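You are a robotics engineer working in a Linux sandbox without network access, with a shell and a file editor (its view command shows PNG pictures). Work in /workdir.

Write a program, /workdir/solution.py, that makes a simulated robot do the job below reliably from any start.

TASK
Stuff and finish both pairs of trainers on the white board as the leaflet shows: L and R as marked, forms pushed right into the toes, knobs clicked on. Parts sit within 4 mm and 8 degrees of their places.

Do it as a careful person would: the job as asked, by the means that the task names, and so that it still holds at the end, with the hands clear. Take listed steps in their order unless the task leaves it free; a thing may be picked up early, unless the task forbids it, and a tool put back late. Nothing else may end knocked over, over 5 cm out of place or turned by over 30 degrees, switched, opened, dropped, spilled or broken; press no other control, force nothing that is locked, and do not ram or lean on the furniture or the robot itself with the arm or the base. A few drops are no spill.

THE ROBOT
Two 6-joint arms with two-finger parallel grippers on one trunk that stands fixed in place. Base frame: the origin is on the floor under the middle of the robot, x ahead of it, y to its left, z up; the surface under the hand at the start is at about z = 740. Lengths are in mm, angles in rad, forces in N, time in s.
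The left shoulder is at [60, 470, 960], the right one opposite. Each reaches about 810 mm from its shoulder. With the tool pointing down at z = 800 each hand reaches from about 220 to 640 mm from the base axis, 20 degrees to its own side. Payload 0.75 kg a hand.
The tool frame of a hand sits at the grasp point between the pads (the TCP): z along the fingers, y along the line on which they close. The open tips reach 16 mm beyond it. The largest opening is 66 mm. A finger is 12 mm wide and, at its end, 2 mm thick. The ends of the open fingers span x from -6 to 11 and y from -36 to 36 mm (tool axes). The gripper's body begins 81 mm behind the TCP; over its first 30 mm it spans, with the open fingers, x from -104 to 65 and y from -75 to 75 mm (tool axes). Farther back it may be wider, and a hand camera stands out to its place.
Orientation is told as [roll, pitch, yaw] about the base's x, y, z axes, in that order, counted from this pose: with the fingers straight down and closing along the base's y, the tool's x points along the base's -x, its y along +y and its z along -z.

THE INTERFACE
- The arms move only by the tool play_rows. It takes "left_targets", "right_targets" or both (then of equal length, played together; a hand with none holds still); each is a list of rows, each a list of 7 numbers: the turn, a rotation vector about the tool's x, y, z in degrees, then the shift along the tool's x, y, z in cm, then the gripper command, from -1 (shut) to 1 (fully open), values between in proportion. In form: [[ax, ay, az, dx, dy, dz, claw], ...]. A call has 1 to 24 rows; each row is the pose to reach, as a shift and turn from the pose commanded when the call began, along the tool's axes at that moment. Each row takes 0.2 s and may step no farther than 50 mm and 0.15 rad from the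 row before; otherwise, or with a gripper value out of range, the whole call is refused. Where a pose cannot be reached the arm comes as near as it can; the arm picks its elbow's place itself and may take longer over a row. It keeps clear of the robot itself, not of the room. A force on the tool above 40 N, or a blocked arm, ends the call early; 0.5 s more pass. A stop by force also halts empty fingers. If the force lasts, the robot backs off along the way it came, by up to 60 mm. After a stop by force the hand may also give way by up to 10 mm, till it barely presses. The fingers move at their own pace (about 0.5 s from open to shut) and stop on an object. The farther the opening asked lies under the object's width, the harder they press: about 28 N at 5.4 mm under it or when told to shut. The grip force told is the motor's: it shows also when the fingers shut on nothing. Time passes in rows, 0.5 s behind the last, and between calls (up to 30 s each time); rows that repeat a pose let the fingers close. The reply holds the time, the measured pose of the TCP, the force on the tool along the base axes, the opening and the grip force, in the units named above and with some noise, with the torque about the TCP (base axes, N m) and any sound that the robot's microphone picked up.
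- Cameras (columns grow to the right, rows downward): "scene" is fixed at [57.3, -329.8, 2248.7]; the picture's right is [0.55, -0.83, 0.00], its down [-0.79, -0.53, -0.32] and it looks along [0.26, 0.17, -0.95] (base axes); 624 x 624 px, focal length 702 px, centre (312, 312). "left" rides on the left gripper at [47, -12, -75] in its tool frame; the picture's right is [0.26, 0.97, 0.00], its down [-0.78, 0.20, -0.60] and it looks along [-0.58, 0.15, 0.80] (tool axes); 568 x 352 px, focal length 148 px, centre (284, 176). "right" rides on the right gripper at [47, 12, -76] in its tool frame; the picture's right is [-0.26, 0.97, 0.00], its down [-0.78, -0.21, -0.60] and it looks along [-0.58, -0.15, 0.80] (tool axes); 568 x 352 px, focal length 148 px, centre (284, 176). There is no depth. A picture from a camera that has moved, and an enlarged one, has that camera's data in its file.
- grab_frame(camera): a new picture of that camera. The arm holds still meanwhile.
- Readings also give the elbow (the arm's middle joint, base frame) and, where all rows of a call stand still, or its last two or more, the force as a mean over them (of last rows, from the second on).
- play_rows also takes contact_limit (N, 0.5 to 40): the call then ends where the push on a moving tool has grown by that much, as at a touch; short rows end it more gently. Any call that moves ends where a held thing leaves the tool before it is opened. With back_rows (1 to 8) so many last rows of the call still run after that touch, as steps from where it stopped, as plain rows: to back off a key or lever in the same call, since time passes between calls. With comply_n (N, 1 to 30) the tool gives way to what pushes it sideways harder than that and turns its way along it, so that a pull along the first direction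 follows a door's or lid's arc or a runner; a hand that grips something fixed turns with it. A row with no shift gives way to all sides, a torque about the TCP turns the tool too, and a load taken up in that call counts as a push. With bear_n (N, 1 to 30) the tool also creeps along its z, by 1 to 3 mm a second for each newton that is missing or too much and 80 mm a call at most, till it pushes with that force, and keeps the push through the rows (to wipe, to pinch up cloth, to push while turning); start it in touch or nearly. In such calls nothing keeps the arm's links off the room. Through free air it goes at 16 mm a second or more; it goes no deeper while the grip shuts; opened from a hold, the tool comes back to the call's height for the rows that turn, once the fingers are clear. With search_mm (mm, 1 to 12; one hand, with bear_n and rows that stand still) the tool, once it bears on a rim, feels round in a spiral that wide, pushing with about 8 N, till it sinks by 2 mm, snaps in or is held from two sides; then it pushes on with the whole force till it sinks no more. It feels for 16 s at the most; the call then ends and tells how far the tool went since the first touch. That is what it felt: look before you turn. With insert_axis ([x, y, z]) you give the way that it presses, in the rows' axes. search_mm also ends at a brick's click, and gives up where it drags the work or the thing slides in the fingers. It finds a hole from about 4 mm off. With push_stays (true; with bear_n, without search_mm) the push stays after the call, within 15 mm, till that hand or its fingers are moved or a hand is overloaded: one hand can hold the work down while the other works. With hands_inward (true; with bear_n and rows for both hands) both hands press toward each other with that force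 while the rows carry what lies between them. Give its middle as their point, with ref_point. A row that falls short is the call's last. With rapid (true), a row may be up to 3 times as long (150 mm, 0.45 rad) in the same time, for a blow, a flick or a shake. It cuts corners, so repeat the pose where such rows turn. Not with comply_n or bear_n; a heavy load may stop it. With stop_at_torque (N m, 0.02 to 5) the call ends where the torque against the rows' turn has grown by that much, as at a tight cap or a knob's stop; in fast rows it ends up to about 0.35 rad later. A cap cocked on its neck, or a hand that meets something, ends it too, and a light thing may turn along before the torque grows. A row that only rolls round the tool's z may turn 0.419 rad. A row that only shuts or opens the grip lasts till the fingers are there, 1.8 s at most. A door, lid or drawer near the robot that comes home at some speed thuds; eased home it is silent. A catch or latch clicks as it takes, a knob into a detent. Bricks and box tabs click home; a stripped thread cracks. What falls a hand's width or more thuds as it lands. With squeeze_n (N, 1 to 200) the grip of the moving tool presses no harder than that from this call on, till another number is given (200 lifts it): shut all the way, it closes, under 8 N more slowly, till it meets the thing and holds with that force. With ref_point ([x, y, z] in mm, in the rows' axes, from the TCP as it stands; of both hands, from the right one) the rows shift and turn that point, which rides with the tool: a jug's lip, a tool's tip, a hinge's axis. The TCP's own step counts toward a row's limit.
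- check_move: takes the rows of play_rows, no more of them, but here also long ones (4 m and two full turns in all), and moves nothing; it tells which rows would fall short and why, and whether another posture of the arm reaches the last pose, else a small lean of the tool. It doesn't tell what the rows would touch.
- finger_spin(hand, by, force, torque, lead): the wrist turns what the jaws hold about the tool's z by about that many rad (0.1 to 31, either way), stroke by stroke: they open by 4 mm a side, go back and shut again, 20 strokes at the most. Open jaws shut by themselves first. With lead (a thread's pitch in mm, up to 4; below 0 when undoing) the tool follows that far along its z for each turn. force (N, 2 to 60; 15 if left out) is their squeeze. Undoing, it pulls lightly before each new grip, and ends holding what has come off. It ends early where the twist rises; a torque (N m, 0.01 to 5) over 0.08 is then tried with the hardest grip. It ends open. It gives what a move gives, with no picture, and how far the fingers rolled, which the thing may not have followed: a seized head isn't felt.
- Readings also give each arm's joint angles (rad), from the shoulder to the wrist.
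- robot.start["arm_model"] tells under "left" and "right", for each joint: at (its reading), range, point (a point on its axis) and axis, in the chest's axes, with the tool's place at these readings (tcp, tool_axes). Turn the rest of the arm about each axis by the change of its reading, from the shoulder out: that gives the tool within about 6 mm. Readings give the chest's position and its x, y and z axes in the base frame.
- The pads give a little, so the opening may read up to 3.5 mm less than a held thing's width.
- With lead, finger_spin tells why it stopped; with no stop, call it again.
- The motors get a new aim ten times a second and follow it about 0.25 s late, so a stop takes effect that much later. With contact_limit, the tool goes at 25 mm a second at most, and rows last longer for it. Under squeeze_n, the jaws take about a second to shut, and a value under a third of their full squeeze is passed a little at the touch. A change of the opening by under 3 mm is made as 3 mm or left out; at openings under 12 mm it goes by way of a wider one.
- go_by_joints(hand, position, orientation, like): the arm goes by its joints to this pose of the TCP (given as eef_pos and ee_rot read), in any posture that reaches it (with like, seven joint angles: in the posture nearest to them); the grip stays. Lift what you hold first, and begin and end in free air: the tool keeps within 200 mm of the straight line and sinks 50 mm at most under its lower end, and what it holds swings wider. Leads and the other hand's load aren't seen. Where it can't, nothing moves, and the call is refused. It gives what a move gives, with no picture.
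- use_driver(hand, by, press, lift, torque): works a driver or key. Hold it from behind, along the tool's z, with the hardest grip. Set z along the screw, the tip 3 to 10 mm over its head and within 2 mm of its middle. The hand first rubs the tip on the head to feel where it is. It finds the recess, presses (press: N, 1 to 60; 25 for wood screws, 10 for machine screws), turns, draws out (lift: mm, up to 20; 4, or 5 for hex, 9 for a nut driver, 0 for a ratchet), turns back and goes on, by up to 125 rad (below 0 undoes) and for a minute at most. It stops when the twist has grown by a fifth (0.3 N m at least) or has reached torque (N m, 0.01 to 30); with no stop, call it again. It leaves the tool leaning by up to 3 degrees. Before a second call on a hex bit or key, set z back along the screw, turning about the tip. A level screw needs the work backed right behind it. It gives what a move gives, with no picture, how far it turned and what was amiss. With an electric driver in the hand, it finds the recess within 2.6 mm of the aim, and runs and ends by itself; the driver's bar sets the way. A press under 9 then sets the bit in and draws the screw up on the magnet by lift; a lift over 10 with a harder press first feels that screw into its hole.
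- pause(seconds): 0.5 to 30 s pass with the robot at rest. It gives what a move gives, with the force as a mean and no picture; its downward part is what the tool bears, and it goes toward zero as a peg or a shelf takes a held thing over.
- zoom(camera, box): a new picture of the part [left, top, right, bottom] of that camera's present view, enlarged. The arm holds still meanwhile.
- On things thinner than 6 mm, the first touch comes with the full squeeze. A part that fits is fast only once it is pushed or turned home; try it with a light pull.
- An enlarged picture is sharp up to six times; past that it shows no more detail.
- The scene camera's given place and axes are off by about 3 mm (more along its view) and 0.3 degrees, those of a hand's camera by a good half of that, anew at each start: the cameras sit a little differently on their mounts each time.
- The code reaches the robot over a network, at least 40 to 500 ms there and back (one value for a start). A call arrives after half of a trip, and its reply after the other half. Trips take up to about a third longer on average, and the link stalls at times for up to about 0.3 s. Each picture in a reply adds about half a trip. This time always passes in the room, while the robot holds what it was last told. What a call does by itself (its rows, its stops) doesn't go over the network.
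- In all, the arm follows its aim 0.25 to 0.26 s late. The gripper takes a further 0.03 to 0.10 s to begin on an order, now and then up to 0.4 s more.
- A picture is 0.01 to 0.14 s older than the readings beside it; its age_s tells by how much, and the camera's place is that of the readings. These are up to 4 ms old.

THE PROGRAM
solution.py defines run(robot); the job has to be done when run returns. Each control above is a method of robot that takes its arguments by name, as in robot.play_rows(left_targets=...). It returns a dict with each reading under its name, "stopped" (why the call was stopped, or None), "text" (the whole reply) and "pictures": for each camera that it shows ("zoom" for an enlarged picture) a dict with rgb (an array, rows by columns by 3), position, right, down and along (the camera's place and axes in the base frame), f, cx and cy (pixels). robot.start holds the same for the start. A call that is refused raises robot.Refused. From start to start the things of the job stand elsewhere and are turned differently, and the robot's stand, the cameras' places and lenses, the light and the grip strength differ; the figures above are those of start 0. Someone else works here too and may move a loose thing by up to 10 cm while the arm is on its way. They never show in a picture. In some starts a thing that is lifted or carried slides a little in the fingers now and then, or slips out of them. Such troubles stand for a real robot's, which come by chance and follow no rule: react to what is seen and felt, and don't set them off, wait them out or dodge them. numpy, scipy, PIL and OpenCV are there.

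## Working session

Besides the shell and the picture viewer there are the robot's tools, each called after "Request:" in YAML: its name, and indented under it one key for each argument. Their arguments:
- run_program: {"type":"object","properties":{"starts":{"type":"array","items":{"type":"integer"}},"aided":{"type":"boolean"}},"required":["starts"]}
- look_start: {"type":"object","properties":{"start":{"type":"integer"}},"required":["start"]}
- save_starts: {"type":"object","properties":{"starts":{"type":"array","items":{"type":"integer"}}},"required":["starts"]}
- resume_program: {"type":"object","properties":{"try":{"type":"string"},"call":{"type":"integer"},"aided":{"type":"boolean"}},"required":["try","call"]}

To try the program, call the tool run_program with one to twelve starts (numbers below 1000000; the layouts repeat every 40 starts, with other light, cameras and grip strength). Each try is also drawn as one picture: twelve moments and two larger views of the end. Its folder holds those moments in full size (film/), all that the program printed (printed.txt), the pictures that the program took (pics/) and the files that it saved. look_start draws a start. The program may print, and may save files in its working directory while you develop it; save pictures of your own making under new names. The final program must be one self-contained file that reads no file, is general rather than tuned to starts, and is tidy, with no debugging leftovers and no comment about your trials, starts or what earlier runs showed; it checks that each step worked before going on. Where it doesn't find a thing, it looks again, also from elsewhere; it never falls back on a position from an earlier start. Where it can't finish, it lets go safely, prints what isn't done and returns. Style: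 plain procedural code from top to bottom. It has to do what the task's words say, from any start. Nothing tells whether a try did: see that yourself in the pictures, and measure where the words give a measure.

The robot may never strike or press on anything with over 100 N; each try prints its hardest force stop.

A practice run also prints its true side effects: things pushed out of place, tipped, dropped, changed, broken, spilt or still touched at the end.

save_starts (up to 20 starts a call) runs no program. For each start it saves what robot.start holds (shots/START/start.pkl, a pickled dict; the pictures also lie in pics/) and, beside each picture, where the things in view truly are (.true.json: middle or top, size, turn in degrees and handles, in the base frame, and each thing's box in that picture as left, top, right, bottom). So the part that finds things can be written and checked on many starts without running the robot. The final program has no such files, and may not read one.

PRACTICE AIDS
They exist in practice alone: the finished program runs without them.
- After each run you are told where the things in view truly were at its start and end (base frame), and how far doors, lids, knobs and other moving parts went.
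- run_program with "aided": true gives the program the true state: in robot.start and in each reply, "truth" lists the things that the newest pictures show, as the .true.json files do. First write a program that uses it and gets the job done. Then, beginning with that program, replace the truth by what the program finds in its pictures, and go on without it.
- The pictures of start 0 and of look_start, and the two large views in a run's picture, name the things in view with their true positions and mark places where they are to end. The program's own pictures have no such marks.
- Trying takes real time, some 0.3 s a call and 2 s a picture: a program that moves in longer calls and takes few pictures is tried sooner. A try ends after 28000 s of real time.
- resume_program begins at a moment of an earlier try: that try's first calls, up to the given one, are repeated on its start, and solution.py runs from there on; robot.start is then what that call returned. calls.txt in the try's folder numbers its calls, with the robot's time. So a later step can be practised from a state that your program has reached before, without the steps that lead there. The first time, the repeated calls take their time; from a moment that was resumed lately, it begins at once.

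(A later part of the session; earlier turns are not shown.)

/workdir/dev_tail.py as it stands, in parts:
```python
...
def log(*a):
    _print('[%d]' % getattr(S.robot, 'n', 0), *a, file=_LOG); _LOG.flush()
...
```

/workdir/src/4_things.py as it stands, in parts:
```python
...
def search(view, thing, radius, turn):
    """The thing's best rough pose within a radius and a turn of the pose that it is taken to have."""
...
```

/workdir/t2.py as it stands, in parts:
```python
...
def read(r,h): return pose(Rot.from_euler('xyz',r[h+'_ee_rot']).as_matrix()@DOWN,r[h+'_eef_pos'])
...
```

```bash
cd /workdir && cat exp/job.py dev_tail.py j.sh k.sh n.sh; cat mv.py | head -30
```

```text
# full job with logging; RESUME = (run, checkpoint) continues from a checkpoint
def nearest_truth(kind, p):
    name = {'shoe': 'trainer'}.get(kind, kind)
    ts = truths(name) if S.robot.truth else []
    return min(ts, key=lambda t: norm(np.array(t['centre']) - p)) if ts else None
MID = dict(shoe=47, form=16, knob=5.75, ring=7, card=37.5, stand=9)
def vs_truth(kind, T):
    p = apply(T, [0, 0, MID[kind]]); t = nearest_truth(kind, p)
    if t is None: return ''
    c = np.array(t['centre']) + OFF
    yaw = wrap(heading(T) - (t['yaw'] + 90) * DEG) / DEG
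    if kind == 'card': yaw = (yaw + 90) % 180 - 90
    return 'truth-me %s' % np.round(c - p, 1) + (' yaw %.1f' % -yaw if kind in ('shoe', 'form', 'card') else '') + ' tilt %d/%d' % (t['tilt'], np.arccos(min(1, T[2, 2])) / DEG)
def rel(T):
    D = inv(S.board) @ T
    return '(%.1f %.1f %.1f @%.1f)' % (*D[:3, 3], heading(D) / DEG)
OFF = np.zeros(3)
def wrapped(name, after=None, before=None):
    f = globals()[name]
    def g(*a, **k):
        if before: before(*a)
        out = f(*a, **k)
        if after: after(out, *a)
        return out
    g.__name__ = name
    globals()[name] = g
LAST = {}; MOVES = open('moves.pkl', 'wb')
def in_shoe(shoe):
    if not S.robot.truth: return ''
    s = nearest_truth('shoe', shoe.pose[:3, 3] + [0, 0, 47]); f = nearest_truth('form', apply(shoe.pose, [10, 0, 35]))
    if s is None: return ''
    out = 'shoe %s tilt %d' % (rel(shift(*OFF) @ true_pose(s)), s['tilt'])
    if f is not None:
        c = apply(inv(true_pose(s)), f['centre'])
        if norm(c) < 120 and abs(c[1]) < 40: c[1] += {'L': -0.7, 'R': 0.7}[shoe.side]; out += ' form %s yaw %.0f tilt %d' % (np.round(c, 1), wrap((f['yaw'] - s['yaw']) * DEG) / DEG, f['tilt'])
    return out
BY_TRUTH = True
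def true_form(shoe):
    if not S.robot.truth: return None
    s = nearest_truth('shoe', shoe.pose[:3, 3] + [0, 0, 47]); f = nearest_truth('form', apply(shoe.pose, [10, 0, 35]))
    if s is None or f is None: return None
    F = shift(y=-0.7 * OUTWARD[shoe.side]) @ inv(true_pose(s)) @ true_pose(f)
    return F if norm(F[:2, 3]) < 70 else None
def peek(hand, tag):
    if AIDED: keep(look(hand, box_corners(where(hand), (-50, -55, -10), (50, 55, 60))), tag)
def set_off():
    global OFF
    d = [apply(t.pose, [0, 0, MID[t.kind]]) - nearest_truth(t.kind, t.pose[:3, 3])['centre'] for t in S.things if t.kind in ('knob', 'ring', 'form')] if S.robot.truth else []
    if d and not hasattr(S, 'off'): S.off = np.r_[np.median(d, 0)[:2], 0]
    OFF = getattr(S, 'off', OFF)
def tcard():
    t = truths('card') if S.robot.truth else []; t = [x for x in t if 'stand' not in x['name']]
    return '%s tilt %d yaw %d' % (apply(inv(S.board), np.array(t[0]['centre']) + OFF).round(1), t[0]['tilt'], t[0]['yaw']) if t else 'unseen'
def cstate(T):
    D = inv(S.board) @ T; z = D[:3, 2]
    return '%s tip %.1f back %.1f yaw %.1f' % (apply(D, [0, 0, 37.5]).round(1), np.arcsin(z[1]) / DEG, -np.arcsin(z[0]) / DEG, (heading(D) / DEG + 90) % 180 - 90)
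def instrument():
    wrapped('fingers_into', lambda o, *a: LAST.update(hand=o[0]))
    wrapped('fingertip', lambda p, hand, shoe: LAST.setdefault('tips', []).append('%.0f,%.0f,%.0f' % tuple(p)))
    wrapped('push_form', lambda o, b: log('  pushed', o, ' '.join(LAST.pop('tips', []))))
    wrapped('look', lambda v, *a: LAST.update(view=v))
    wrapped('align', lambda f, *a: LAST.update(al=f))
    def after_depth(d, v, shoe):
        v.thing = pickle.loads(pickle.dumps(shoe)); keep(v, 'arch'); log('  RESULT seen', d is not None and '%.1f,%.1f,%.1f' % (*d[:2, 3], heading(d) / DEG), in_shoe(shoe))
    wrapped('form_in', after_depth)
    wrapped('look_over_table', lambda v: keep(v, 'table'))
    wrapped('refine', lambda f, *a: LAST.update(fit=f))
    wrapped('calibrate', lambda o, h: log('cal', h, len(S.arm[h].sightings), np.round([norm((true_tool(h, q) @ true_seat(h))[:3, 3] - seen[:3, 3]) for q, seen, w in S.arm[h].sightings], 1)))
    def after_survey(o):
        if AIDED: look('scene'); set_off()
        log('survey', all_found(), rel(np.eye(4)), ' '.join(name_of(t).replace(' ', '_') + rel(t.pose) for t in S.things) if not all_found() else '', 'off', OFF)
    wrapped('survey', after_survey)
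    wrapped('look_from_above', lambda v, spot: (log('lookout', spot, v is not None), v is not None and keep(v, 'lookout')))
    def after_sight(ok, hand, thing, *a):
        v, f = LAST['view'], LAST['fit']; v.thing = pickle.loads(pickle.dumps(thing)); v.before = LAST['pose']; v.board = S.board; keep(v, 'sight_' + thing.kind)
        log('  sight', name_of(thing), ok, '%d/%d' % (f.met, f.shown), rel(thing.pose), 'moved %s' % np.round((thing.pose - LAST['pose'])[:2, 3], 1), vs_truth(thing.kind, thing.pose))
    wrapped('sight', after_sight, lambda hand, thing, *a: LAST.update(pose=thing.pose))
    wrapped('go_over', before=lambda leg: log(' leg', name_of(leg.thing), 'cost %.1f' % leg.cost, leg.hand, int(np.argmin(abs(leg.grips.poses - leg.grip).sum((1, 2)))), 'to', rel(leg.path[-1]), '' if leg.last else 'REGRIP'))
    def held(leg, tag):
        peek(leg.hand, tag); log('  ' + tag, 'width', S.arm[leg.hand].width, 'q', S.arm[leg.hand].q, vs_truth(leg.thing.kind, where(leg.hand) @ inv(leg.grip)) if AIDED else '')
    wrapped('fetch', lambda o, leg: held(leg, 'held'))
    wrapped('seek', lambda T, leg, b, d: (log('  seek FAILED') if T is None else log('  seek aside', np.round((T - b @ leg.grip)[:2, 3], 1), 'lag %.1f' % (where(leg.hand) - T)[2, 3]), held(leg, 'in')))
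    wrapped('let_go', before=lambda leg, T, away: log('  let go', diff(where(leg.hand), T @ leg.grip), S.arm[leg.hand].width))
    def after_drag(o, b):
        tips = ' '.join(LAST.pop('tips', []))
        if AIDED: peek(LAST['hand'], 'collar')
        log('  dragged', tips, 'COLLAR', in_shoe(shoe_of(b)))
    wrapped('drag_form', after_drag)
    wrapped('plan_fingers', lambda o, *a: log('  fingers', '%.1f' % o[0], o[1]))
    def after_tip(p, hand, shoe):
        peek(hand, 'tip'); log('  tip', np.round(p, 1), in_shoe(shoe))
    wrapped('come_down', lambda o, hand, T: LAST.update(down=T))
    wrapped('take', before=lambda leg, *a: LAST.update(leg=leg))
    def rec_before(hand, path, *a): LAST['mv'] = dict(hand=hand, q0=S.arm[hand].q.copy(), aim0=S.arm[hand].aim.copy(), path=np.array(path), load=S.arm[hand].load, who=[f.name for f in traceback.extract_stack()[-8:-2] if f.name != 'g'], call=S.robot.n, clock=S.robot.clock)
    def rec_after(o, hand, path, *a): pickle.dump(dict(LAST['mv'], q=S.arm[hand].q, aim=S.arm[hand].aim, F=S.robot.last.get(hand + '_ft_force'), w=S.arm[hand].width), MOVES); MOVES.flush()
    wrapped('follow', rec_after, rec_before)
    wrapped('survey', before=lambda: log('RECOVER', *[h + ' ' + diff(where(h), LAST['down']) for h in SIDE if 'down' in LAST and apart(where(h), LAST['down']) < 40]))
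    wrapped('measure_grip', lambda o, leg: (keep(LAST['view'], 'grip'), log('  grip', '%d/%d' % (LAST['al'].met, LAST['al'].shown), diff(inv(leg.grip), inv(LAST['grip'])))), lambda leg: LAST.update(grip=leg.grip))
    wrapped('lower_into', before=lambda leg, end, rim: leg.thing.kind == 'card' and log('  card to', cstate(end), 'q', joints_for(leg.hand, end @ leg.grip)))
    wrapped('match_card', lambda f, *a: (LAST.update(fit=f), log('  card seen', cstate(f.pose), '| truth', tcard())))
    wrapped('nudge_card', before=lambda c: log('  NUDGE'))
    global print
    print = lambda *a: (log(*a), _print(*a))
def experiment(robot):
    global AIDED
    AIDED = bool(robot.start.get('truth')) or RESUME is not None and FORCE_AIDED
    if RESUME:
        restore(robot, '/workdir/runs/%s/ck_%02d.pkl' % RESUME); first = RESUME[1]; set_off(); S.missed_at = getattr(S, 'missed_at', None)
        S.stand_was = getattr(S, 'stand_was', None); S.knobbed = getattr(S, 'knobbed', {b for b in range(4) if shoe_of(b).knob}); S.stands = getattr(S, 'stands', {b: shoe_of(b).pose for b in range(4)}); S.things = [t for t in S.things if t.kind != 'stand']
        for t in S.things: t.deeper = getattr(t, 'deeper', 0.0)
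    else:
        start_arms(Counter(robot)); start_cameras(); S.things = []; S.stuffed = set(); S.knobbed = set(); S.stands = {}; S.missed_at = S.stand_was = None; first = 0
    instrument()
    if 'trial' in globals(): return trial()
    steps = list_steps()
    for i in range(first, min(len(steps), STOP)):
        if i > first: checkpoint('%02d' % i)
        log('STEP', i, steps[i][1].__name__, steps[i][2:], 'cpu %.0f' % time.process_time())
        ok = persist(*steps[i][1:])
        if AIDED and steps[i][1].__name__ in ('put_form', 'click_knob'):
            keep(look('scene', box_corners(bay_pose(steps[i][2]), (-120, -60, 0), (120, 60, 90))), 'after'); log('  AFTER', in_shoe(shoe_of(steps[i][2])))
        if not ok:
            print('FAILED at', i, steps[i][0]); break
    persist(clear_hands)
    keep(look('scene', box_corners(S.board, (-150, -220, 0), (150, 220, 90))), 'end')
    if AIDED:
        for t in known('shoe'): log('END', name_of(t), in_shoe(t))
        for t in S.robot.truth:
            if t['name'].split()[-1] in ('knob', 'ring', 'card'): log('END', t['name'], rel(shift(*OFF) @ true_pose(t)), t['tilt'])

def state(hand, shoe):
    F = np.round(S.robot.last.get(hand + '_ft_force', 0))
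    peek(hand, 'tip'); t1 = S.robot.truth
    s = shift(*OFF) @ true_pose(nearest_truth('shoe', shoe.pose[:3, 3] + [0, 0, 47]))
    tg = [t for t in t1 if 'tongue' in t['name'] and norm(np.array(t['centre']) - apply(s, [2, 0, 65])) < 40]
    return 'F %s tip %s true %s tongue %s %s' % (F, np.round(fingertip(hand, shoe), 1), np.round((inv(s) @ where(hand) @ TIP)[:3, 3], 1), [x for k, x in tg[0].items() if k in TONGUE_KEYS] if tg else '?', in_shoe(shoe))
TONGUE_KEYS = ('now',)


# ================================================================ DEV ONLY
import pickle, time, traceback, os, glob
np.set_printoptions(precision=2, suppress=True, linewidth=180)
_LOG = open('log.txt', 'w'); _print = print
def log(*a):
    _print('[%d]' % getattr(S.robot, 'n', 0), *a, file=_LOG); _LOG.flush()
def show(T):
    return '(%.1f %.1f %.1f | %s)' % (*T[:3, 3], np.round(Rotation.from_matrix(T[:3, :3]).as_euler('xyz', degrees=True), 1))
def diff(A, B):
    return 'dp %s dr %s' % (np.round(A[:3, 3] - B[:3, 3], 1), np.round(rotvec(A @ inv(B)) / DEG, 1))
class Counter:
    def __init__(self, robot, n=0):
        self.r, self.n, self.start, self.Refused, self.truth, self.clock = robot, n, robot.start, robot.Refused, robot.start.get('truth'), 0
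        self.last = robot.start
    def __getattr__(self, name):
        f = getattr(self.r, name)
        def call(**k):
            self.n += 1
            out = f(**k)
            if out.get('truth'): self.truth = out['truth']
            self.clock = out.get('clock', self.clock); self.last = out if 'left_ft_force' in out else self.last
            return out
        return call
def checkpoint(name):
    d = {k: v for k, v in vars(S).items() if k not in ('robot', 'whole')}; d['whole'] = {n: SimpleNamespace(**{**vars(v), 'rgb': None, 'channels': None, 'free': None}) for n, v in S.whole.items()}
    pickle.dump((S.robot.n, d), open('ck_%s.pkl' % name, 'wb'))
    log('CHECKPOINT', name, 'call', S.robot.n, 'clock', S.robot.clock)
def restore(robot, path):
    n, d = pickle.load(open(path, 'rb'))
    vars(S).update(d); S.robot = Counter(robot, n)
    for a in S.arm.values(): a.load = getattr(a, 'load', 0)
KEPT = []
def keep(view, tag=''):
    v = {k: x for k, x in vars(view).items() if k not in ('channels', 'rgb', 'blurred')}
    v['rgb'] = np.clip(view.rgb, 0, 255).astype(np.uint8); v['tag'] = tag; v['call'] = S.robot.n; v['truth'] = S.robot.truth
    pickle.dump(v, open('v%04d_%s.pkl' % (S.robot.n, tag), 'wb'))
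    return view
def true_pose(t):
    return flat(*t['centre'][:2], (t['yaw'] + 90) * DEG, t['foot_top_z'][0])
def truths(name):
    return [t for t in S.robot.truth if t['name'].endswith(name)]
def run(robot):
    try:
        experiment(robot)
    except BaseException:
        _print(traceback.format_exc(), file=_LOG); _LOG.flush()
        _print(traceback.format_exc()[-300:])

#!/bin/bash
# ./j.sh [STOP] [RUN STEP] : development build of the whole job
cd /workdir
if [ -n "$2" ]; then R="('$2', $3)"; grep "CHECKPOINT $(printf %02d $3) " runs/$2/log.txt; else R=None; fi
(echo "RESUME = $R; STOP = ${1:-99}; FORCE_AIDED = True"; cat exp/job.py) > /tmp/e.py; ./build.sh /tmp/e.py
#!/bin/bash
# ./k.sh NAME RUN STEP : job harness + exp/NAME.py (defines trial()) from a checkpoint
cd /workdir
grep "CHECKPOINT $(printf %02d $3) " runs/$2/log.txt
(echo "RESUME = ('$2', $3); STOP = 99; FORCE_AIDED = True"; cat exp/job.py exp/$1.py) > /tmp/e.py; ./build.sh /tmp/e.py
#!/bin/bash
# ./n.sh NAME : job harness + exp/NAME.py (defines trial()) from the start
cd /workdir
(echo "RESUME = None; STOP = 99; FORCE_AIDED = True"; cat exp/job.py exp/$1.py) > /tmp/e.py; ./build.sh /tmp/e.py
"python3 mv.py RUN first last : recorded moves"
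exec(open('/workdir/off.py').read())
f=open('/workdir/runs/%s/moves.pkl'%sys.argv[1],'rb')
while True:
    try: m=pickle.load(f)
    except EOFError: break
    if int(sys.argv[2])<=m['call']<=int(sys.argv[3]):
        h=m['hand']; print(m['call'],h[0],'/'.join(m['who'][-3:]),'n',len(m['path']),'move',(forward(h,m['path'][-1])-forward(h,m['q0']))[:3,3].round(1),'miss',(forward(h,m['q'])-forward(h,m['path'][-1]))[:3,3].round(1),'q',m['q'],m.get('F',''),m.get('w',''))
```

```bash
cd /workdir && cat src/4_things.py
```

```text
# ---------------------------------------------------------------- the things
# Each kind has a solid (points on its surface) and a model that gives its edges for a view.

POST = np.array([41.4, 0, 77.6])
DISC = pose(ry(0.23), (79.6, 0, 53.9))
LABEL = np.array([-14.2, 0, 71.5])
LACES = (((16, 24, 63.2), (15.9, 14.4, 66.8), (13.8, 1.8, 68.9), (9.3, -14.7, 69.1), (6, -27, 63.9)),
         ((5.9, 27, 63.9), (4.1, 15.7, 68.6), (-0.3, -3.7, 70), (-2.6, -15.3, 69.4), (-4.1, -27, 64.3)),
         ((36.5, 11, 65.2), (30.8, 24.6, 62.4), (25.4, 29.2, 61.2), (14.7, 31.6, 61.4), (4.9, 31.6, 64.2)))
KNOB_ON = 69.2
OUTWARD = {"L": 1, "R": -1}
CARD_IN_STAND = 5.0


def block(low, high, step=2.0):
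    return grid(*[np.linspace(a, b, int((b - a) / step) + 2) for a, b in zip(low, high)])


def drum(radius, height, centre=(0, 0, 0), hole=0.0):
    r, a, z = grid(np.linspace(hole, radius, 8), np.arange(48) * np.pi / 24, (0, height)).T
    return np.c_[r * np.cos(a), r * np.sin(a), z] + centre


def shoe_solid():
    stations = [-105, -100, -90, -75, -55, -30, -10, 20, 45, 77, 97, 107, 111]
    x, u = grid(np.arange(-105, 111.1, 2), np.linspace(-1, 1, 41)).T
    y = u * np.interp(x, stations, [2, 15, 27, 35, 37.5, 35, 33.5, 38, 40, 35, 24, 14, 2])
    z = np.interp(x, stations, [40, 70, 81, 77, 65, 64, 72, 68, 63, 54, 46, 38, 30]) * (1 - 0.4 * u ** 12)
    collar = (x < -18) & (np.minimum((x + 45) / 44, 0) ** 2 + (y / 30) ** 2 < 1)
    return np.vstack([np.c_[x, y, np.where(collar, 19, z)], np.c_[x, y, 0 * z],
                      block((-111, -7, 90), (-96, 7, 94)), drum(10.3, 15.6, POST - [0, 0, 15.6])])


def form_solid():
    stations = [-51, -40, -25, -10, 5, 20, 32, 42, 48, 51]
    x, a = grid(np.r_[np.arange(-51, 44, 2.5), 44:51.1], np.linspace(0, np.pi, 41)).T
    w = np.interp(x, stations, [17.6, 20.9, 25.2, 27.4, 27.5, 25.9, 22.8, 17.4, 10, 1.5])
    h = np.interp(x, stations, [31, 33, 31.5, 28.8, 24.7, 20, 15, 10, 7, 6.5])
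    return np.vstack([np.c_[x, (w - 1) * np.sign(np.cos(a)) * abs(np.cos(a)) ** 0.5, 6.3 + (h - 6.3) * np.sin(a) ** 3],
                      np.c_[x, w * np.cos(a), 0 * x], np.c_[x, w * np.sign(np.cos(a)), 0 * x + 5]])


SOLID = {"shoe": shoe_solid(), "form": form_solid(), "knob": np.vstack([drum(13.3, 9.8), drum(12, 11.4)]),
         "ring": drum(13.2, 14, hole=7), "card": block((-1.5, -25, 0), (1.5, 25, 75))}
STAND = np.vstack([block((-18, -32, 0), (18, 32, 4)), block((-7, -30, 4), (7, 30, 19))]) - [0, 0, CARD_IN_STAND]


def outline(view, T, points, sign=1, channel=LIGHT):
    """The edges where a convex solid ends in a view."""
    uv = pixels(view, apply(T, points))[0].astype(np.float32)
    ring = cv2.convexHull(uv, returnPoints=False)[::-sign, 0]
    ring = np.r_[ring, ring[0]]
    along = np.r_[0, np.cumsum(norm(np.diff(uv[ring], axis=0)))]
    return chain(resample(points[ring], along, np.linspace(0, along[-1], 65)), 1e3, channel)


def unhidden(view, T, edges, solid):
    """The edges that a convex part of the same thing does not cover."""
    hull = cv2.convexHull(pixels(view, apply(T, solid))[0].astype(np.float32))
    return edges[[cv2.pointPolygonTest(hull, tuple(uv), False) < 0 for uv in pixels(view, apply(T, edges[:, :3]))[0]]]


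def lace_edges():
    """Both sides of the light laces and of the cord around the tongue."""
    middle = np.vstack([chain(np.array(lace) * [1, side, 1], 9) for lace in LACES for side in (1, -1)])
    across = np.c_[0.6 * np.cross([0, 0, 1], middle[:, 3:6]), np.zeros((len(middle), 4))]
    return np.vstack([middle + across, (middle - across) * [1, 1, 1, -1, -1, -1, 1]])


SHOE_MARKS = np.vstack([lace_edges(), polygon(rectangle(*LABEL[:2], 3.25, 6), LABEL[2], 2, -1, BLUE)])


def shoe_edges(shoe, view, T):
    aside = {"L": -1.6, "R": 1.6}.get(shoe.side, 0)
    marks = np.vstack([moved(shift(y=aside) @ DISC, circle(np.zeros(3), 10.1, 32, -1)), SHOE_MARKS])
    if shoe.knob:
        knob = SOLID["knob"] + [POST[0], 0, KNOB_ON]
        return np.vstack([unhidden(view, T, marks, 1.15 * knob - 0.15 * POST), outline(view, T, knob, -1)[::2]])
    return np.vstack([unhidden(view, T, marks, drum(12, 16, POST - [0, 0, 16])),
                      circle(POST, 5.86, 24, -1, RED), circle(POST, 2.3, 8, 1, RED)])


def form_edges():
    """The arch of a form's back and its skirts, as they show against a lit insole and against a shaded one."""
    half = np.array([(17.2, 0), (16.3, 3), (13.6, 13), (11.3, 21), (9.1, 26), (6.5, 28.4)])
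    arch = chain(np.c_[np.full(12, -49.7), np.r_[half, half[::-1] * [-1, 1]]], 2.0)
    side = np.array([(-49.7, 17.7, 0), (-40, 20.9, 0), (-32, 23.2, 0)])
    skirts = np.vstack([chain(side * [1, -1, 1], 1.3), chain(side[::-1], 1.3)])
    return np.vstack([arch, skirts]), np.vstack([arch[arch[:, 2] < 24] * [1, 1, 1, -1, -1, -1, 1], skirts])


def form_in(view, shoe):
    """The form's pose in the toe of a shoe, seen from behind; None if it does not show."""
    view.channels[LIGHT] = 60 * np.log(cv2.GaussianBlur(view.rgb[..., 1:].sum(2), (0, 0), 1.2) + 10)
    poses, found = shoe.pose @ shift(*grid(np.arange(20, 54), np.arange(-8, 9), [19]).T), []
    for edges in form_edges():
        T = poses[rate(view, edges, poses, 2).argmax()]
        fit = align([view], lambda *_: edges, T, [1e-4, 1e-4, 0.08, 3, 3, 0.01], (9, 7, 5, 4, 4), apply(T, [-50, 0, 0]))
        found.append((rate(view, edges, fit.pose[None], 2)[0] * fits(fit), inv(shoe.pose) @ fit.pose))
    contrast, T = max(found, key=lambda f: f[0])
    return T if contrast > 0 else None


def edges_of(thing, view, T):
    if thing.kind == "shoe":
        return shoe_edges(thing, view, T)
    if thing.kind == "knob":
        top = circle([0, 0, 11.3], 12.0, 48, -1)
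        near = top[:, :2] @ apply(inv(T), view.place[:3, 3])[:2] > 0
        return top if fineness(view, T[:3, 3]) < 3 else np.vstack([outline(view, T, SOLID["knob"], -1), top[near]])
    if thing.kind == "card":
        edges = outline(view, T, grid((-1.5, 1.5), (-25, 25), (0, 75)), -1, WARM)
        return edges[apply(T, edges[:, :3])[:, 2] > ground(T[:3, 3]) + 22]
    if thing.colour == "orange":
        edges = outline(view, T, SOLID["ring"], -1, WARM)
        return np.vstack([edges[edges[:, 2] > 13], circle([0, 0, 14], 4.8, 16, 1, WARM)])
    return outline(view, T, SOLID[thing.kind])


def new_thing(kind, T, colour=None, knob=False):
    return SimpleNamespace(kind=kind, pose=T, colour=colour, side=None, knob=knob, placed=False, deeper=0.0)


def known(kind, colour=None, side=None):
    return [t for t in S.things if t.kind == kind and colour in (None, t.colour) and side in (None, t.side)]


def lacking(kind, colour=None):
    """Whether there is one more such thing than is known."""
    fitted = {"form": len(S.stuffed), "knob": len(S.knobbed)}.get(kind, 0)
    return len(known(kind, colour)) + fitted < (1 if colour else {"ring": 2, "card": 1}.get(kind, 4))


def add_thing(view, thing):
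    S.things.append(thing)
    hide(view, solid_of(thing))


def forget(thing):
    S.things = [other for other in S.things if other is not thing]


def name_of(thing):
    return " ".join(word for word in (thing.colour, thing.side, thing.kind) if word)


def slot_pose():
    return S.board @ shift(SLOT, 0, BOARD_TOP)


def card_in_mouth(tip, back):
    """The card in the mouth of the slot, tipped about a lower corner and leaning back by so many degrees."""
    side, depth = np.copysign(1, tip), min(12 - 0.4 * abs(tip), 2 + 60 / max(back, 1))
    corner = S.board @ shift(SLOT + depth * np.tan(back * DEG) / 2, 0.1 * tip - 25 * side, SLOT_TOP - depth)
    return corner @ pose(rx(tip * DEG) @ ry(-back * DEG)) @ shift(y=25 * side)


def in_stand(thing):
    return thing.kind == "card" and norm((thing.pose - slot_pose())[:2, 3]) > 25


def solid_of(thing):
    """The thing's surface in the base frame, with a shoe's knob or the card's stand."""
    parts = [SOLID[thing.kind]] + [SOLID["knob"] + [POST[0], 0, KNOB_ON]] * thing.knob + [STAND] * int(in_stand(thing))
    return apply(thing.pose, np.vstack(parts))


# ---------------------------------------------------------------- finding things

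def fineness(view, p):
    """Pixels to a mm at a point."""
    return view.f / max(pixels(view, p)[1], 20)


def search(view, thing, radius, turn):
    """The thing's best rough pose within a radius and a turn of the pose that it is taken to have."""
    step = max(radius / 6, 1.0)
    steps = np.arange(-radius, radius + 0.1, step)
    slides = shift(*grid(steps, steps).T)
    pivot = apply(thing.pose, POST * (thing.kind == "shoe"))
    blur, found = int(np.clip(0.7 * step * fineness(view, pivot), 1.5, 8)), []
    for yaw in np.linspace(-turn, turn, 2 * int(turn / (0.05 if thing.kind == "shoe" else 0.1)) + 1):
        T = nudge(np.r_[0, 0, yaw, 0, 0, 0], pivot) @ thing.pose
        rating = rate(view, edges_of(thing, view, T), slides @ T, blur)
        found.append((rating.max(), slides[rating.argmax()] @ T))
    return max(found, key=lambda f: f[0])[1]


def refine(views, thing, T, tilt=0.001, rise=0.1, slide=5.0):
    """Fit the thing's edges from a rough pose."""
    pivot = apply(T, POST * (thing.kind == "shoe"))
    first = np.clip(3.5 * fineness(views[0], pivot), 4, 16)
    turn = 1e-4 if thing.kind in ("knob", "ring") else 0.1
    return align(views, lambda view, T: edges_of(thing, view, T), T, [tilt, tilt, turn, slide, slide, rise],
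                 np.round(np.geomspace(first, max(2, first / 3.5), 5)), pivot)


def fits(fit):
    return fit.share > 0.55 and fit.met >= 22


def match_shoe(view, shoe, T, tilt, rise):
    """The shoe's best fit from a rough pose. One that fits badly may ride on a rim."""
    found = [refine([view], shoe, T, tilt, rise)]
    while 0.3 < found[-1].share and found[0].share < 0.7 and len(found) < 7:
        found.append(refine([view], shoe, found[-1].pose, 0.15, 8))
    return max(found, key=lambda fit: fit.met)


def match_card(view, card, radius, turn):
    """The card's best fit. It can lean in its stand and in the slot, and hang in the mouth of the slot."""
    if in_stand(card):
        upright = flat(*card.pose[:2, 3], heading(card.pose), ground(card.pose[:3, 3]) + CARD_IN_STAND)
        down, starts = search(view, new_thing("card", upright), radius, turn), []
    else:
        down, starts = slot_pose(), [card.pose, *[card_in_mouth(*way) for way in grid((-12, -4, 4, 12), (10, 20, 30))]]
    starts += [down @ pose(ry(lean * DEG)) for lean in (0, -4.5, 4.5)]
    return max((refine([view], card, T, 0.05, 2) for T in starts), key=lambda fit: fit.met)


def locate(view, thing, radius):
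    """Correct a thing's pose from a view. A shoe's marks tell whether it is tilted or rides on a rim."""
    shoe, turn = thing.kind == "shoe", 0.02 * radius * (thing.kind not in ("knob", "ring"))
    if thing.kind == "card":
        fit = match_card(view, thing, radius, turn)
    else:
        rough = search(view, thing, radius, turn)
        fit = match_shoe(view, thing, rough, 0.05, 4) if shoe else refine([view], thing, rough, 0.004, 0.3)
    if fits(fit) and (thing.kind == "card" or shoe and not sits_level(fit.pose)):
        thing.pose = fit.pose
    elif fits(fit):
        level = flat(*fit.pose[:2, 3], heading(fit.pose), ground(fit.pose[:3, 3]) if shoe else thing.pose[2, 3])
        thing.pose = refine([view], thing, level, 1e-4, 0.01).pose
    return fits(fit)


def sits_level(T):
    return T[2, 2] > np.cos(1.5 * DEG) and abs(T[2, 3] - ground(T[:3, 3])) < 2.2


def colours_at(view, points):
    uv, depth = pixels(view, points)
    u, v = np.clip(uv, 0, view.size - 1).round().astype(int).T
    return view.rgb[v, u][in_view(view, uv, depth)]


def shades(rgb, table):
    """How much each pixel has of the colours that tell the things apart, from 0 to 1."""
    r, g, b = np.moveaxis(rgb / table + 0.03, -1, 0)
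    warm, reddish = (r - b) / (r + b), (r - g) / (r + g)
    levels = dict(black=-1.25 * np.log(np.maximum(r, b)) * (g < 1.5 * r), orange=np.minimum(warm - 0.2, reddish - 0.14) / 0.08 * (r > 0.5),
                  yellow=np.minimum(warm - 0.2, 0.17 - reddish) / 0.08 * (r > 0.4), red=(reddish - 0.1) / 0.25,
                  blue=((b - g) / (b + g) - 0.08) / 0.15, white=0.4 + 0.6 * np.log(np.minimum(g, b)))
    return {name: np.clip(level, 0, 1) for name, level in levels.items()}


def table_colour(view):
    points = apply(S.board, grid(np.arange(-225, 120, 10), np.arange(-560, 561, 10), [0]))
    rgb = colours_at(view, points[(abs(points - S.board[:3, 3])[:, :2] > [135, 210]).any(1)])
    grey = rgb[np.ptp(rgb, axis=1) < 0.3 * rgb.max(1)]
    return np.percentile(grey, 70, axis=0) if len(grey) else np.full(3, 128.0)


def round_mean(level, inner, outer):
    r = norm(grid(np.arange(-outer, outer + 1), np.arange(-outer, outer + 1))).reshape(2 * outer + 1, -1)
    ring = ((r >= inner) & (r <= outer)).astype(np.float32)
    return cv2.filter2D(level.astype(np.float32), -1, ring / ring.sum())


def seeds(view, table, height, colour, inside, outside, least):
    """Places on the table where a ring of a colour at some height stands out from the ring around it, best first."""
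    rgb, valid, points = from_above(view, S.board @ shift(30, 0, height), (270, 620), 1.0)
    level = shades(rgb, table)[colour] * valid
    score = round_mean(level, *inside) - round_mean(level, *outside)
    peaks = (score > least) & (score == cv2.dilate(score, np.ones((25, 25)))) & valid
    kept = []
    for p in points[peaks][np.argsort(-score[peaks])]:
        if len(kept) < 12 and all(norm(p - other) > 18 for other in kept):
            kept.append(p)
    return kept


def ground(p):
    """The height on which a small thing would lie at a place."""
    x, y, _ = apply(inv(S.board), p)
    in_bay = np.hypot(max(abs(x) - 68, 0), min(abs(y - np.array(BAY_Y)))) < 42
    return TABLE + (0 if abs(x) > 128 or abs(y) > 202 else BAY_FLOOR if in_bay else BOARD_TOP)


def on_ground(view, seed, height):
    """Slide a seed along its ray to that height over the ground, and give the ground there."""
    eye = view.place[:3, 3]
    z = ground(eye + (seed - eye) * (eye[2] - TABLE - BAY_FLOOR - height) / (eye[2] - seed[2]))
    return *(eye + (seed - eye) * (eye[2] - z - height) / (eye[2] - seed[2]))[:2], z


def share_of(view, table, colour, points):
    rgb = colours_at(view, points)
    return shades(rgb, table)[colour].mean() if len(rgb) else 0.0


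def read_side(view, T):
    """The letter on a shoe's disc, or None if it is not clear."""
    scores = {}
    for side, aside in (("L", -1.6), ("R", 1.6)):
        rgb, _, _ = from_above(view, T @ shift(y=aside) @ DISC, (8, 8), 0.25)
        drawing = np.ones((53, 53), np.float32)
        for i, xy in enumerate(GLYPH[side]):
            cv2.fillPoly(drawing, [np.round(26 - 1.32 * xy[:, ::-1]).astype(np.int32)], i)
        drawing = cv2.GaussianBlur(drawing, (0, 0), 2)[:, 4:-4]
        scores[side] = cv2.matchTemplate(np.ascontiguousarray(rgb[..., 1]), drawing, cv2.TM_CCOEFF_NORMED).max()
    return max(scores, key=scores.get) if abs(scores["L"] - scores["R"]) > 0.15 else None


def find_shoes(view, table, knob):
    """Add the shoes that show in a view, by the red top of the post or by the knob on it."""
    spot = ("white", (0, 10), (15, 18), 0.25) if knob else ("red", (3, 5), (7, 9), 0.3)
    for seed in seeds(view, table, POST[2], *spot):
        x, y, z = on_ground(view, seed, POST[2])
        poses = flat(x, y, np.arange(90) * np.pi / 45, z) @ shift(-POST[0])
        marks = [share_of(view, table, "white", apply(T @ DISC, drum(9, 0)[-96::4]))
                 + share_of(view, table, "blue", apply(T, LABEL + block((-2, -4, 0), (2, 4, 0)))) for T in poses]
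        shoe = new_thing("shoe", poses[np.argmax(marks)], knob=knob)
        fit = match_shoe(view, shoe, search(view, shoe, *((12, 0.25) if knob else (3, 0.1))), 0.01, 1)
        if fit.share > 0.6 and fit.met > 35:
            vamp = apply(fit.pose, grid((58, 64, 70), (-18, -14, 14, 18), [54]))
            shoe.colour = "orange" if share_of(view, table, "orange", vamp) > 0.6 else "black"
            shoe.side = read_side(view, fit.pose)
            shoe.pose = refine([view], shoe, fit.pose, 0.01, 1).pose
            if shoe.side and not known("shoe", shoe.colour, shoe.side):
                add_thing(view, shoe)


# kind, colour, height of the spot, rings inside and outside, least contrast, search radius and turn
SPOTS = (("card", "yellow", 50, (0, 8), (40, 42), 0.1, 30, np.pi / 2),
         ("form", "black", 15, (0, 22), (58, 60), 0.3, 24, np.pi),
         ("ring", "orange", 8, (6, 11), (22, 24), 0.4, 8, 0),
         ("ring", "black", 8, (6, 11), (22, 24), 0.2, 8, 0),
         ("knob", "white", 11.5, (0, 10), (14, 16), 0.06, 4, 0))


def looks_right(view, table, thing, fit, colour):
    """Whether a fitted thing shows its edges and its colour."""
    points = SOLID[thing.kind] * [0.8, 0.8, 1]
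    top = apply(fit.pose, points[points[:, 2] > 0.7 * points[:, 2].max() - 15 * (thing.kind == "form")])
    share = share_of(view, table, colour, top)
    return fits(fit) and share > (0.3 if colour in ("white", "black") else 0.5)


def find_loose(view):
    """Add the things that are lacking and show in a view."""
    table = table_colour(view)
    for thing in S.things:
        hide(view, solid_of(thing))
    for knob in (False, True):
        if lacking("shoe") and (S.knobbed or not knob):
            find_shoes(view, table, knob)
    for points in fixtures():
        hide(view, points)
    for kind, colour, height, inside, outside, least, radius, turn in SPOTS:
        own_colour = colour if kind == "ring" else None
        for seed in seeds(view, table, height, colour, inside, outside, least) if lacking(kind, own_colour) else []:
            if not lacking(kind, own_colour) or not in_view(view, *pixels(view, seed)):
                continue
            x, y, z = on_ground(view, seed, height)
            thing = new_thing(kind, flat(x, y, 0, z + CARD_IN_STAND * (kind == "card")), own_colour)
            fit = refine([view], thing, search(view, thing, radius, turn))
            if kind == "form":
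                thing.pose = fit.pose @ pose(rz(np.pi))
                fit = max(fit, refine([view], thing, search(view, thing, 12, 0.2)), key=lambda f: f.met)
            if kind == "card" and not fits(fit):
                thing.pose = fit.pose
                fit = match_card(view, thing, 8, 0.2)
            if looks_right(view, table, thing, fit, colour):
                thing.pose = fit.pose
                add_thing(view, thing)


def fixtures():
    """The leaflet, the slot and the bays' colour patches, which are not to be taken for loose things."""
    return [apply(S.board, points) for points in (
        np.vstack([grid([135], (-320, 320), [0]), grid((260, 360), (-320, 320), (0, 290))]),
        grid((110, 128), (-32, 32), (16, 32)), *[grid((-60, -8), (y - 16, y + 16), [FLOOR]) for y in BAY_Y])]
```

```bash
cd /workdir && cat > t90.py <<'E'
import glob,re,sys
# sightings of the host with a thing in hand; first-stroke heights
for run in sys.argv[1:]:
  a={'put_form':[], 'click_knob':[]}; first=[]
  for f in sorted(glob.glob('runs/%s_*/log.txt'%run)):
    L=open(f).read().split('\n'); step=None; n=0
    for i,l in enumerate(L):
        m=re.search(r'STEP \d+ (\w+)',l)
        if m: step=m.group(1); n=0
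        if step in a and ' held ' in l and 'sight' in L[i+1] and 'shoe' in L[i+1]:
            m=re.search(r'(True|False) (\d+)/(\d+)',L[i+1]); a[step].append((round(int(m.group(2))/max(1,int(m.group(3))),2),int(m.group(3)),m.group(1)[0],f.split('/')[1][4:]))
        if step=='drag_form' and 'dragged' in l and n==0:
            n=1; t=l.split('dragged')[1].split()
            if ',' in t[0]: first.append(int(t[0].split(',')[2]))
  for k,v in a.items(): print(run,k,len(v),sorted(v)[:6],'min shown',sorted(x[1] for x in v)[:5])
  print(run,'first stroke z',sorted(first))
E
python3 t90.py 066 069
```

```text
066 put_form 0 [] min shown []
066 click_knob 49 [(0.49, 139, 'T', 'start57'), (0.56, 82, 'T', 'start42'), (0.61, 138, 'T', 'start45'), (0.64, 132, 'T', 'start46'), (0.65, 97, 'T', 'start53'), (0.67, 140, 'T', 'start43')] min shown [51, 59, 69, 82, 82]
066 first stroke z [50, 50, 51, 51, 51, 51, 51, 51, 51, 51, 51, 51, 51, 51, 51, 51, 51, 51, 51, 51, 51, 51, 51, 51, 51, 51, 51, 51, 51, 51, 51, 51, 51, 51, 51, 51, 51, 51, 51, 51, 51, 51, 51, 51, 52, 52, 52, 64]
069 put_form 48 [(0.17, 132, 'F', 'start92'), (0.2, 10, 'F', 'start98'), (0.2, 45, 'F', 'start93'), (0.25, 59, 'F', 'start83'), (0.75, 116, 'T', 'start96'), (0.79, 76, 'T', 'start85')] min shown [6, 10, 11, 32, 45]
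069 click_knob 0 [] min shown []
069 first stroke z [50, 51, 51, 51, 51, 51, 51, 51, 51, 51, 51, 51, 51, 51, 51, 51, 51, 51, 51, 51, 51, 51, 51, 51, 51, 51, 51, 51, 51, 51, 51, 51, 51, 51, 51, 51, 51, 51, 51, 51, 51, 51, 51, 51, 52, 52, 52]
```

```bash
cd /workdir && for s in 98 93 83; do grep -B3 -A1 "shoe False" runs/069_start$s/log.txt | cut -c1-170; done; cat sh.py | head -30; grep -A1 " held " runs/069_*/log.txt | grep "sight.*shoe" | awk '{print $7}' | sort -t/ -k2 -n | tr '\n' ' '
```

```text
[322]  leg form cost 4.3 left 4 to (-12.1 151.7 81.0 @0.3) 
[324]   sight form True 23/31 (-186.2 450.3 0.0 @-120.2) moved [-1.2  0.3] truth-me [ 0.9  1.1 -0. ] yaw -0.7 tilt 0/0
[331]   held width 54.4 q [ 0.69  0.88  0.77 -0.13  1.37  0.66] truth-me [ 0.3  0.  -0. ] yaw -1.1 tilt 45/45
[332]   sight black L shoe False 5/6 (2.9 151.8 8.0 @0.3) moved [0. 0.] truth-me [ 0.1 -0.2  0. ] yaw -0.3 tilt 0/0
[336]   let go dp [-1.4 -2.4 -1.5] dr [-0.   0.2  0.3] 54.4
--
[607]  leg form cost 5.5 right 4 to (-11.5 -51.9 82.5 @4.4) 
[613]   sight form True 28/34 (-181.3 -417.5 0.0 @138.2) moved [ 0.2 -0.1] truth-me [ 1.  -0.1 -0. ] yaw 0.9 tilt 0/0
[623]   held width 55.0 q [ 0.69  0.88  0.76 -0.03  1.32  0.67] truth-me [ 0.1  0.3 -0.1] yaw -5.4 tilt 45/45
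[624]   sight orange L shoe False 2/10 (3.5 -50.3 8.0 @-0.5) moved [0. 0.] truth-me [-0.3 -0.1 -0. ] yaw 0.5 tilt 0/0
[627]   let go dp [-3.   0.8 -1.5] dr [ 0.2  0.2 -0.4] 55.0
[590]  leg form cost 5.4 right 4 to (-12.2 -149.7 82.5 @3.1) 
[596]   sight form True 27/32 (-77.4 -419.0 0.0 @142.3) moved [-1.5  1.3] truth-me [ 2.  -1.7 -0. ] yaw -0.3 tilt 0/0
[607]   held width 55.0 q [ 0.83  0.87  0.76 -0.07  1.33  0.9 ] truth-me [-0.6 -0.5  1.6] yaw -7.2 tilt 45/45
[608]   sight orange R shoe False 9/45 (2.9 -148.4 8.0 @-1.8) moved [0. 0.] truth-me [0.5 0.8 0. ] yaw -0.2 tilt 0/0
[610]   let go dp [-3.   1.4 -1.5] dr [ 0.3  0.3 -0.3] 54.9
[271]  leg form cost 4.4 left 4 to (-11.1 150.7 81.0 @1.1) 
[276]   sight form True 23/32 (-114.4 321.6 -0.0 @-63.0) moved [ 0.4 -0.1] truth-me [-2.   0.1  0. ] yaw 0.3 tilt 0/0
[283]   held width 54.4 q [ 0.69  0.88  0.75 -0.15  1.41  0.71] truth-me [-0.8  0.3  0.3] yaw -1.0 tilt 46/45
[284]   sight black L shoe False 10/11 (3.9 151.0 8.0 @1.1) moved [0. 0.] truth-me [-0.2  0.4  0. ] yaw 0.3 tilt 0/0
[286]   let go dp [-1.7 -0.8  0.1] dr [-0.2  0.3  0.4] 54.4
--
[551]  leg form cost 5.3 right 4 to (-10.8 -52.2 82.5 @5.3) 
[557]   sight form True 24/32 (-177.9 -415.2 -0.0 @94.0) moved [-0.5 -0.2] truth-me [ 4.4 -0.6  0. ] yaw 0.4 tilt 0/0
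[564]   held width 54.7 q [0.65 0.87 0.77 0.07 1.31 0.6 ] truth-me [ 1.3  0.  -0.6] yaw -5.3 tilt 46/45
[565]   sight orange L shoe False 15/59 (4.2 -50.4 8.0 @0.4) moved [0. 0.] truth-me [ 0.8 -0.2 -0. ] yaw 1.0 tilt 0/0
[570]   let go dp [-0.8  0.2 -1.7] dr [-0.   0.5 -0.8] 54.7
"python3 sh.py cols scale RUN/vNNNN ... : sheet of kept views"
exec(open('/workdir/off.py').read())
ims=[]
for a in sys.argv[3:]:
  for p in sorted(glob.glob(f'/workdir/runs/{a}*.pkl')):
    v=getview(p); im=img(v,.6,mask='-m' in a)
    if im.shape[0]>400: im=cv2.resize(im,(568,568),interpolation=cv2.INTER_AREA)[108:460]
    ims.append(cv2.putText(im.copy(),p.split('/')[-2][4:]+' '+p.split('/')[-1][1:-4],(4,16),0,.55,(255,255,0),1))
util.sheet(ims,'/workdir/w/a.png',int(sys.argv[1]),float(sys.argv[2]))
5/6 2/10 10/11 28/32 9/45 15/59 57/65 53/66 57/66 64/69 56/70 61/70 62/70 59/73 60/76 67/76 72/77 66/79 73/79 94/113 94/114 105/115 102/116 87/116 94/116 94/116 99/116 104/117 104/117 107/117 107/117 109/117 101/118 103/118 107/118 113/118 96/118 98/118 99/118 100/119 101/119 104/119 105/119 105/119 98/119 103/121 105/121 23/132 
```

```bash
cd /workdir && python3 sh.py 2 1 069_start98/v0332 069_start93/v0608 069_start83/v0565 069_start92/v0461 && sed -n 1,140p src/3_vision.py
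```

```text
# ---------------------------------------------------------------- pictures

LIGHT, RED, WARM, BLUE = range(4)
PLATE = (176.0, 841.0)


def camera_pose(picture):
    R = np.array([picture["right"], picture["down"], picture["along"]], float).T
    return pose(Rotation.from_matrix(R).as_matrix(), picture["position"])


def make_view(picture, place):
    """A picture with its camera's true pose and the colour channels in which edges are sought."""
    rgb = np.asarray(picture["rgb"]).astype(np.float32)
    r, g, b = np.moveaxis(cv2.GaussianBlur(rgb, (0, 0), 0.8), 2, 0)
    return SimpleNamespace(rgb=rgb, place=place, f=picture["f"], centre=np.array([picture["cx"], picture["cy"]]) - 0.5,
                           size=np.array(rgb.shape[1::-1]), channels=np.stack([b, r - g, r - b, b - g]),
                           free=np.ones(rgb.shape[:2], bool), blurred={})


def pixels(view, points):
    """Where points of the base frame show in a view, and how far ahead of it they are."""
    P = apply(inv(view.place), points)
    return view.f * P[..., :2] / np.maximum(P[..., 2:], 1e-3) + view.centre, P[..., 2]


def in_view(view, uv, depth):
    u, v = np.moveaxis(np.clip(uv, 0, view.size - 1).astype(int), -1, 0)
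    return (depth > 15) & (uv > 2).all(-1) & (uv < view.size - 3).all(-1) & view.free[v, u]


def sample(channels, which, uv):
    height, width = channels.shape[1:]
    u, v = np.clip(uv[..., 0], 0, width - 1), np.clip(uv[..., 1], 0, height - 1) + height * which
    return cv2.remap(channels.reshape(-1, width), u.astype(np.float32), v.astype(np.float32), cv2.INTER_LINEAR)


def from_above(view, frame, half, grain):
    """The view laid flat on the plane of a frame: colours, where they are valid, and each cell's place."""
    x, y = np.meshgrid(np.arange(half[0], -half[0] - 1e-6, -grain), np.arange(half[1], -half[1] - 1e-6, -grain),
                       indexing="ij")
    points = apply(frame, np.stack([x, y, 0 * x], -1))
    uv, depth = pixels(view, points)
    valid = in_view(view, uv, depth)
    uv = np.clip(uv, -1, view.size).astype(np.float32)
    return cv2.remap(view.rgb, uv[..., 0], uv[..., 1], cv2.INTER_LINEAR), valid, points


def zoom_box(whole, points):
    """The box of a camera's view that holds the points, or None if they are not in it."""
    uv, depth = pixels(whole, points)
    if (depth < 15).all():
        return None
    uv = np.clip(uv[depth >= 15], 0, whole.size)
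    half = np.clip(np.max(np.ptp(uv, axis=0) / whole.size), 1 / 6, 1) * whole.size / 2
    middle = np.clip((uv.min(0) + uv.max(0)) / 2, half, whole.size - half)
    return [int(round(v)) for v in np.r_[middle - half, middle + half]]


FINGER = np.array([[x, y, z] for z, xs, thick in ((17, (-3, 10), 3.5), (-50, (-27, 35), 33))
                   for x in xs for y in (-1, thick)], float)


def hide(view, points):
    """Mark what lies behind the hull of the points as not seen."""
    hull = cv2.convexHull(np.clip(pixels(view, points)[0], -2e4, 2e4).astype(np.int32))
    view.free &= cv2.fillConvexPoly(np.zeros(view.free.shape, np.uint8), hull, 1) == 0


def mask_fingers(view, width):
    for side in (1, -1):
        hide(view, apply(view.hand, (FINGER + [0, width / 2, 0]) * [1, side, 1]))


def mask_arms(view):
    cube = grid((-1, 1), (-1, 1), (-1, 1))
    hide(view, grid((0, PLATE[0]), (-590, 590), PLATE[1:]))
    for hand, arm in S.arm.items():
        joints = [shoulder(hand) - [0, 0, 150], shoulder(hand), elbow(hand, arm.q), apply(arm.read, [0, 0, -HAND])]
        for a, b, girth in zip(joints, joints[1:], (70, 45, 35)):
            hide(view, np.vstack([a + girth * cube, b + girth * cube]))
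        hide(view, apply(arm.read, np.vstack([grid((-105, 60), (-75, 75), (-75, -140)), grid([0], (-36, 36), (16, -200))])))


def look(camera, points=None):
    """A new view from a camera, enlarged on the given points."""
    whole = S.whole[camera]
    whole.place = S.scene_place if camera == "scene" else where(camera) @ true_seat(camera)
    box = None if points is None else zoom_box(whole, points)
    if box is None or box[2] - box[0] > 0.95 * whole.size[0]:
        picture = S.robot.grab_frame(camera=camera)["pictures"][camera]
    else:
        picture = S.robot.zoom(camera=camera, box=box)["pictures"]["zoom"]
    view = make_view(picture, whole.place)
    if camera != "scene":
        view.q, view.hand = S.arm[camera].q, where(camera)
        mask_fingers(view, S.arm[camera].width)
    return view


def look_over_table():
    """One fine view of the table, pieced together from evenly exposed enlargements of the scene camera."""
    whole = look("scene")
    uv = pixels(whole, apply(S.board, grid(np.arange(-240, 300, 20), np.arange(-620, 621, 20), (0, 90))))[0]
    rgb, tile = np.zeros((*3 * whole.size[::-1], 3), np.float32), whole.size // 3
    for cell in grid(range(3), range(3)):
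        if (uv // tile == cell).all(1).sum() > 3:
            box, (left, top) = np.r_[cell * tile, cell * tile + tile], cell * whole.size
            part = S.robot.zoom(camera="scene", box=box.tolist())["pictures"]["zoom"]["rgb"]
            gain = whole.rgb[box[1]:box[3], box[0]:box[2]].mean((0, 1)) / np.mean(part, (0, 1))
            rgb[top:top + whole.size[1], left:left + whole.size[0]] = gain * part
    cx, cy = 3 * (whole.centre + 0.5)
    view = make_view(dict(rgb=rgb, f=3 * whole.f, cx=cx, cy=cy), whole.place)
    view.free = rgb.any(2)
    mask_arms(view)
    return view


# ---------------------------------------------------------------- edge models
# An edge is a row: point, tangent, channel. The channel grows toward the tangent's right.

def chain(points, step=4.0, channel=LIGHT):
    rows = []
    points = np.asarray(points, float)
        length = norm(b - a)
        n = max(1, round(length / step))
        rows += [np.r_[a + (b - a) * (i + 0.5) / n, (b - a) / length, channel] for i in range(n)]
    return np.array(rows)


def polygon(xy, z, step=4.0, sign=1, channel=LIGHT):
    """A level polygon whose channel is lower inside (sign 1) or higher inside (sign -1)."""
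    P = np.c_[xy, np.full(len(xy), z)]
    if sign * np.cross(P, np.roll(P, -1, 0))[:, 2].sum() < 0:
        P = P[::-1]
    return chain(np.vstack([P, P[:1]]), step, channel)
```

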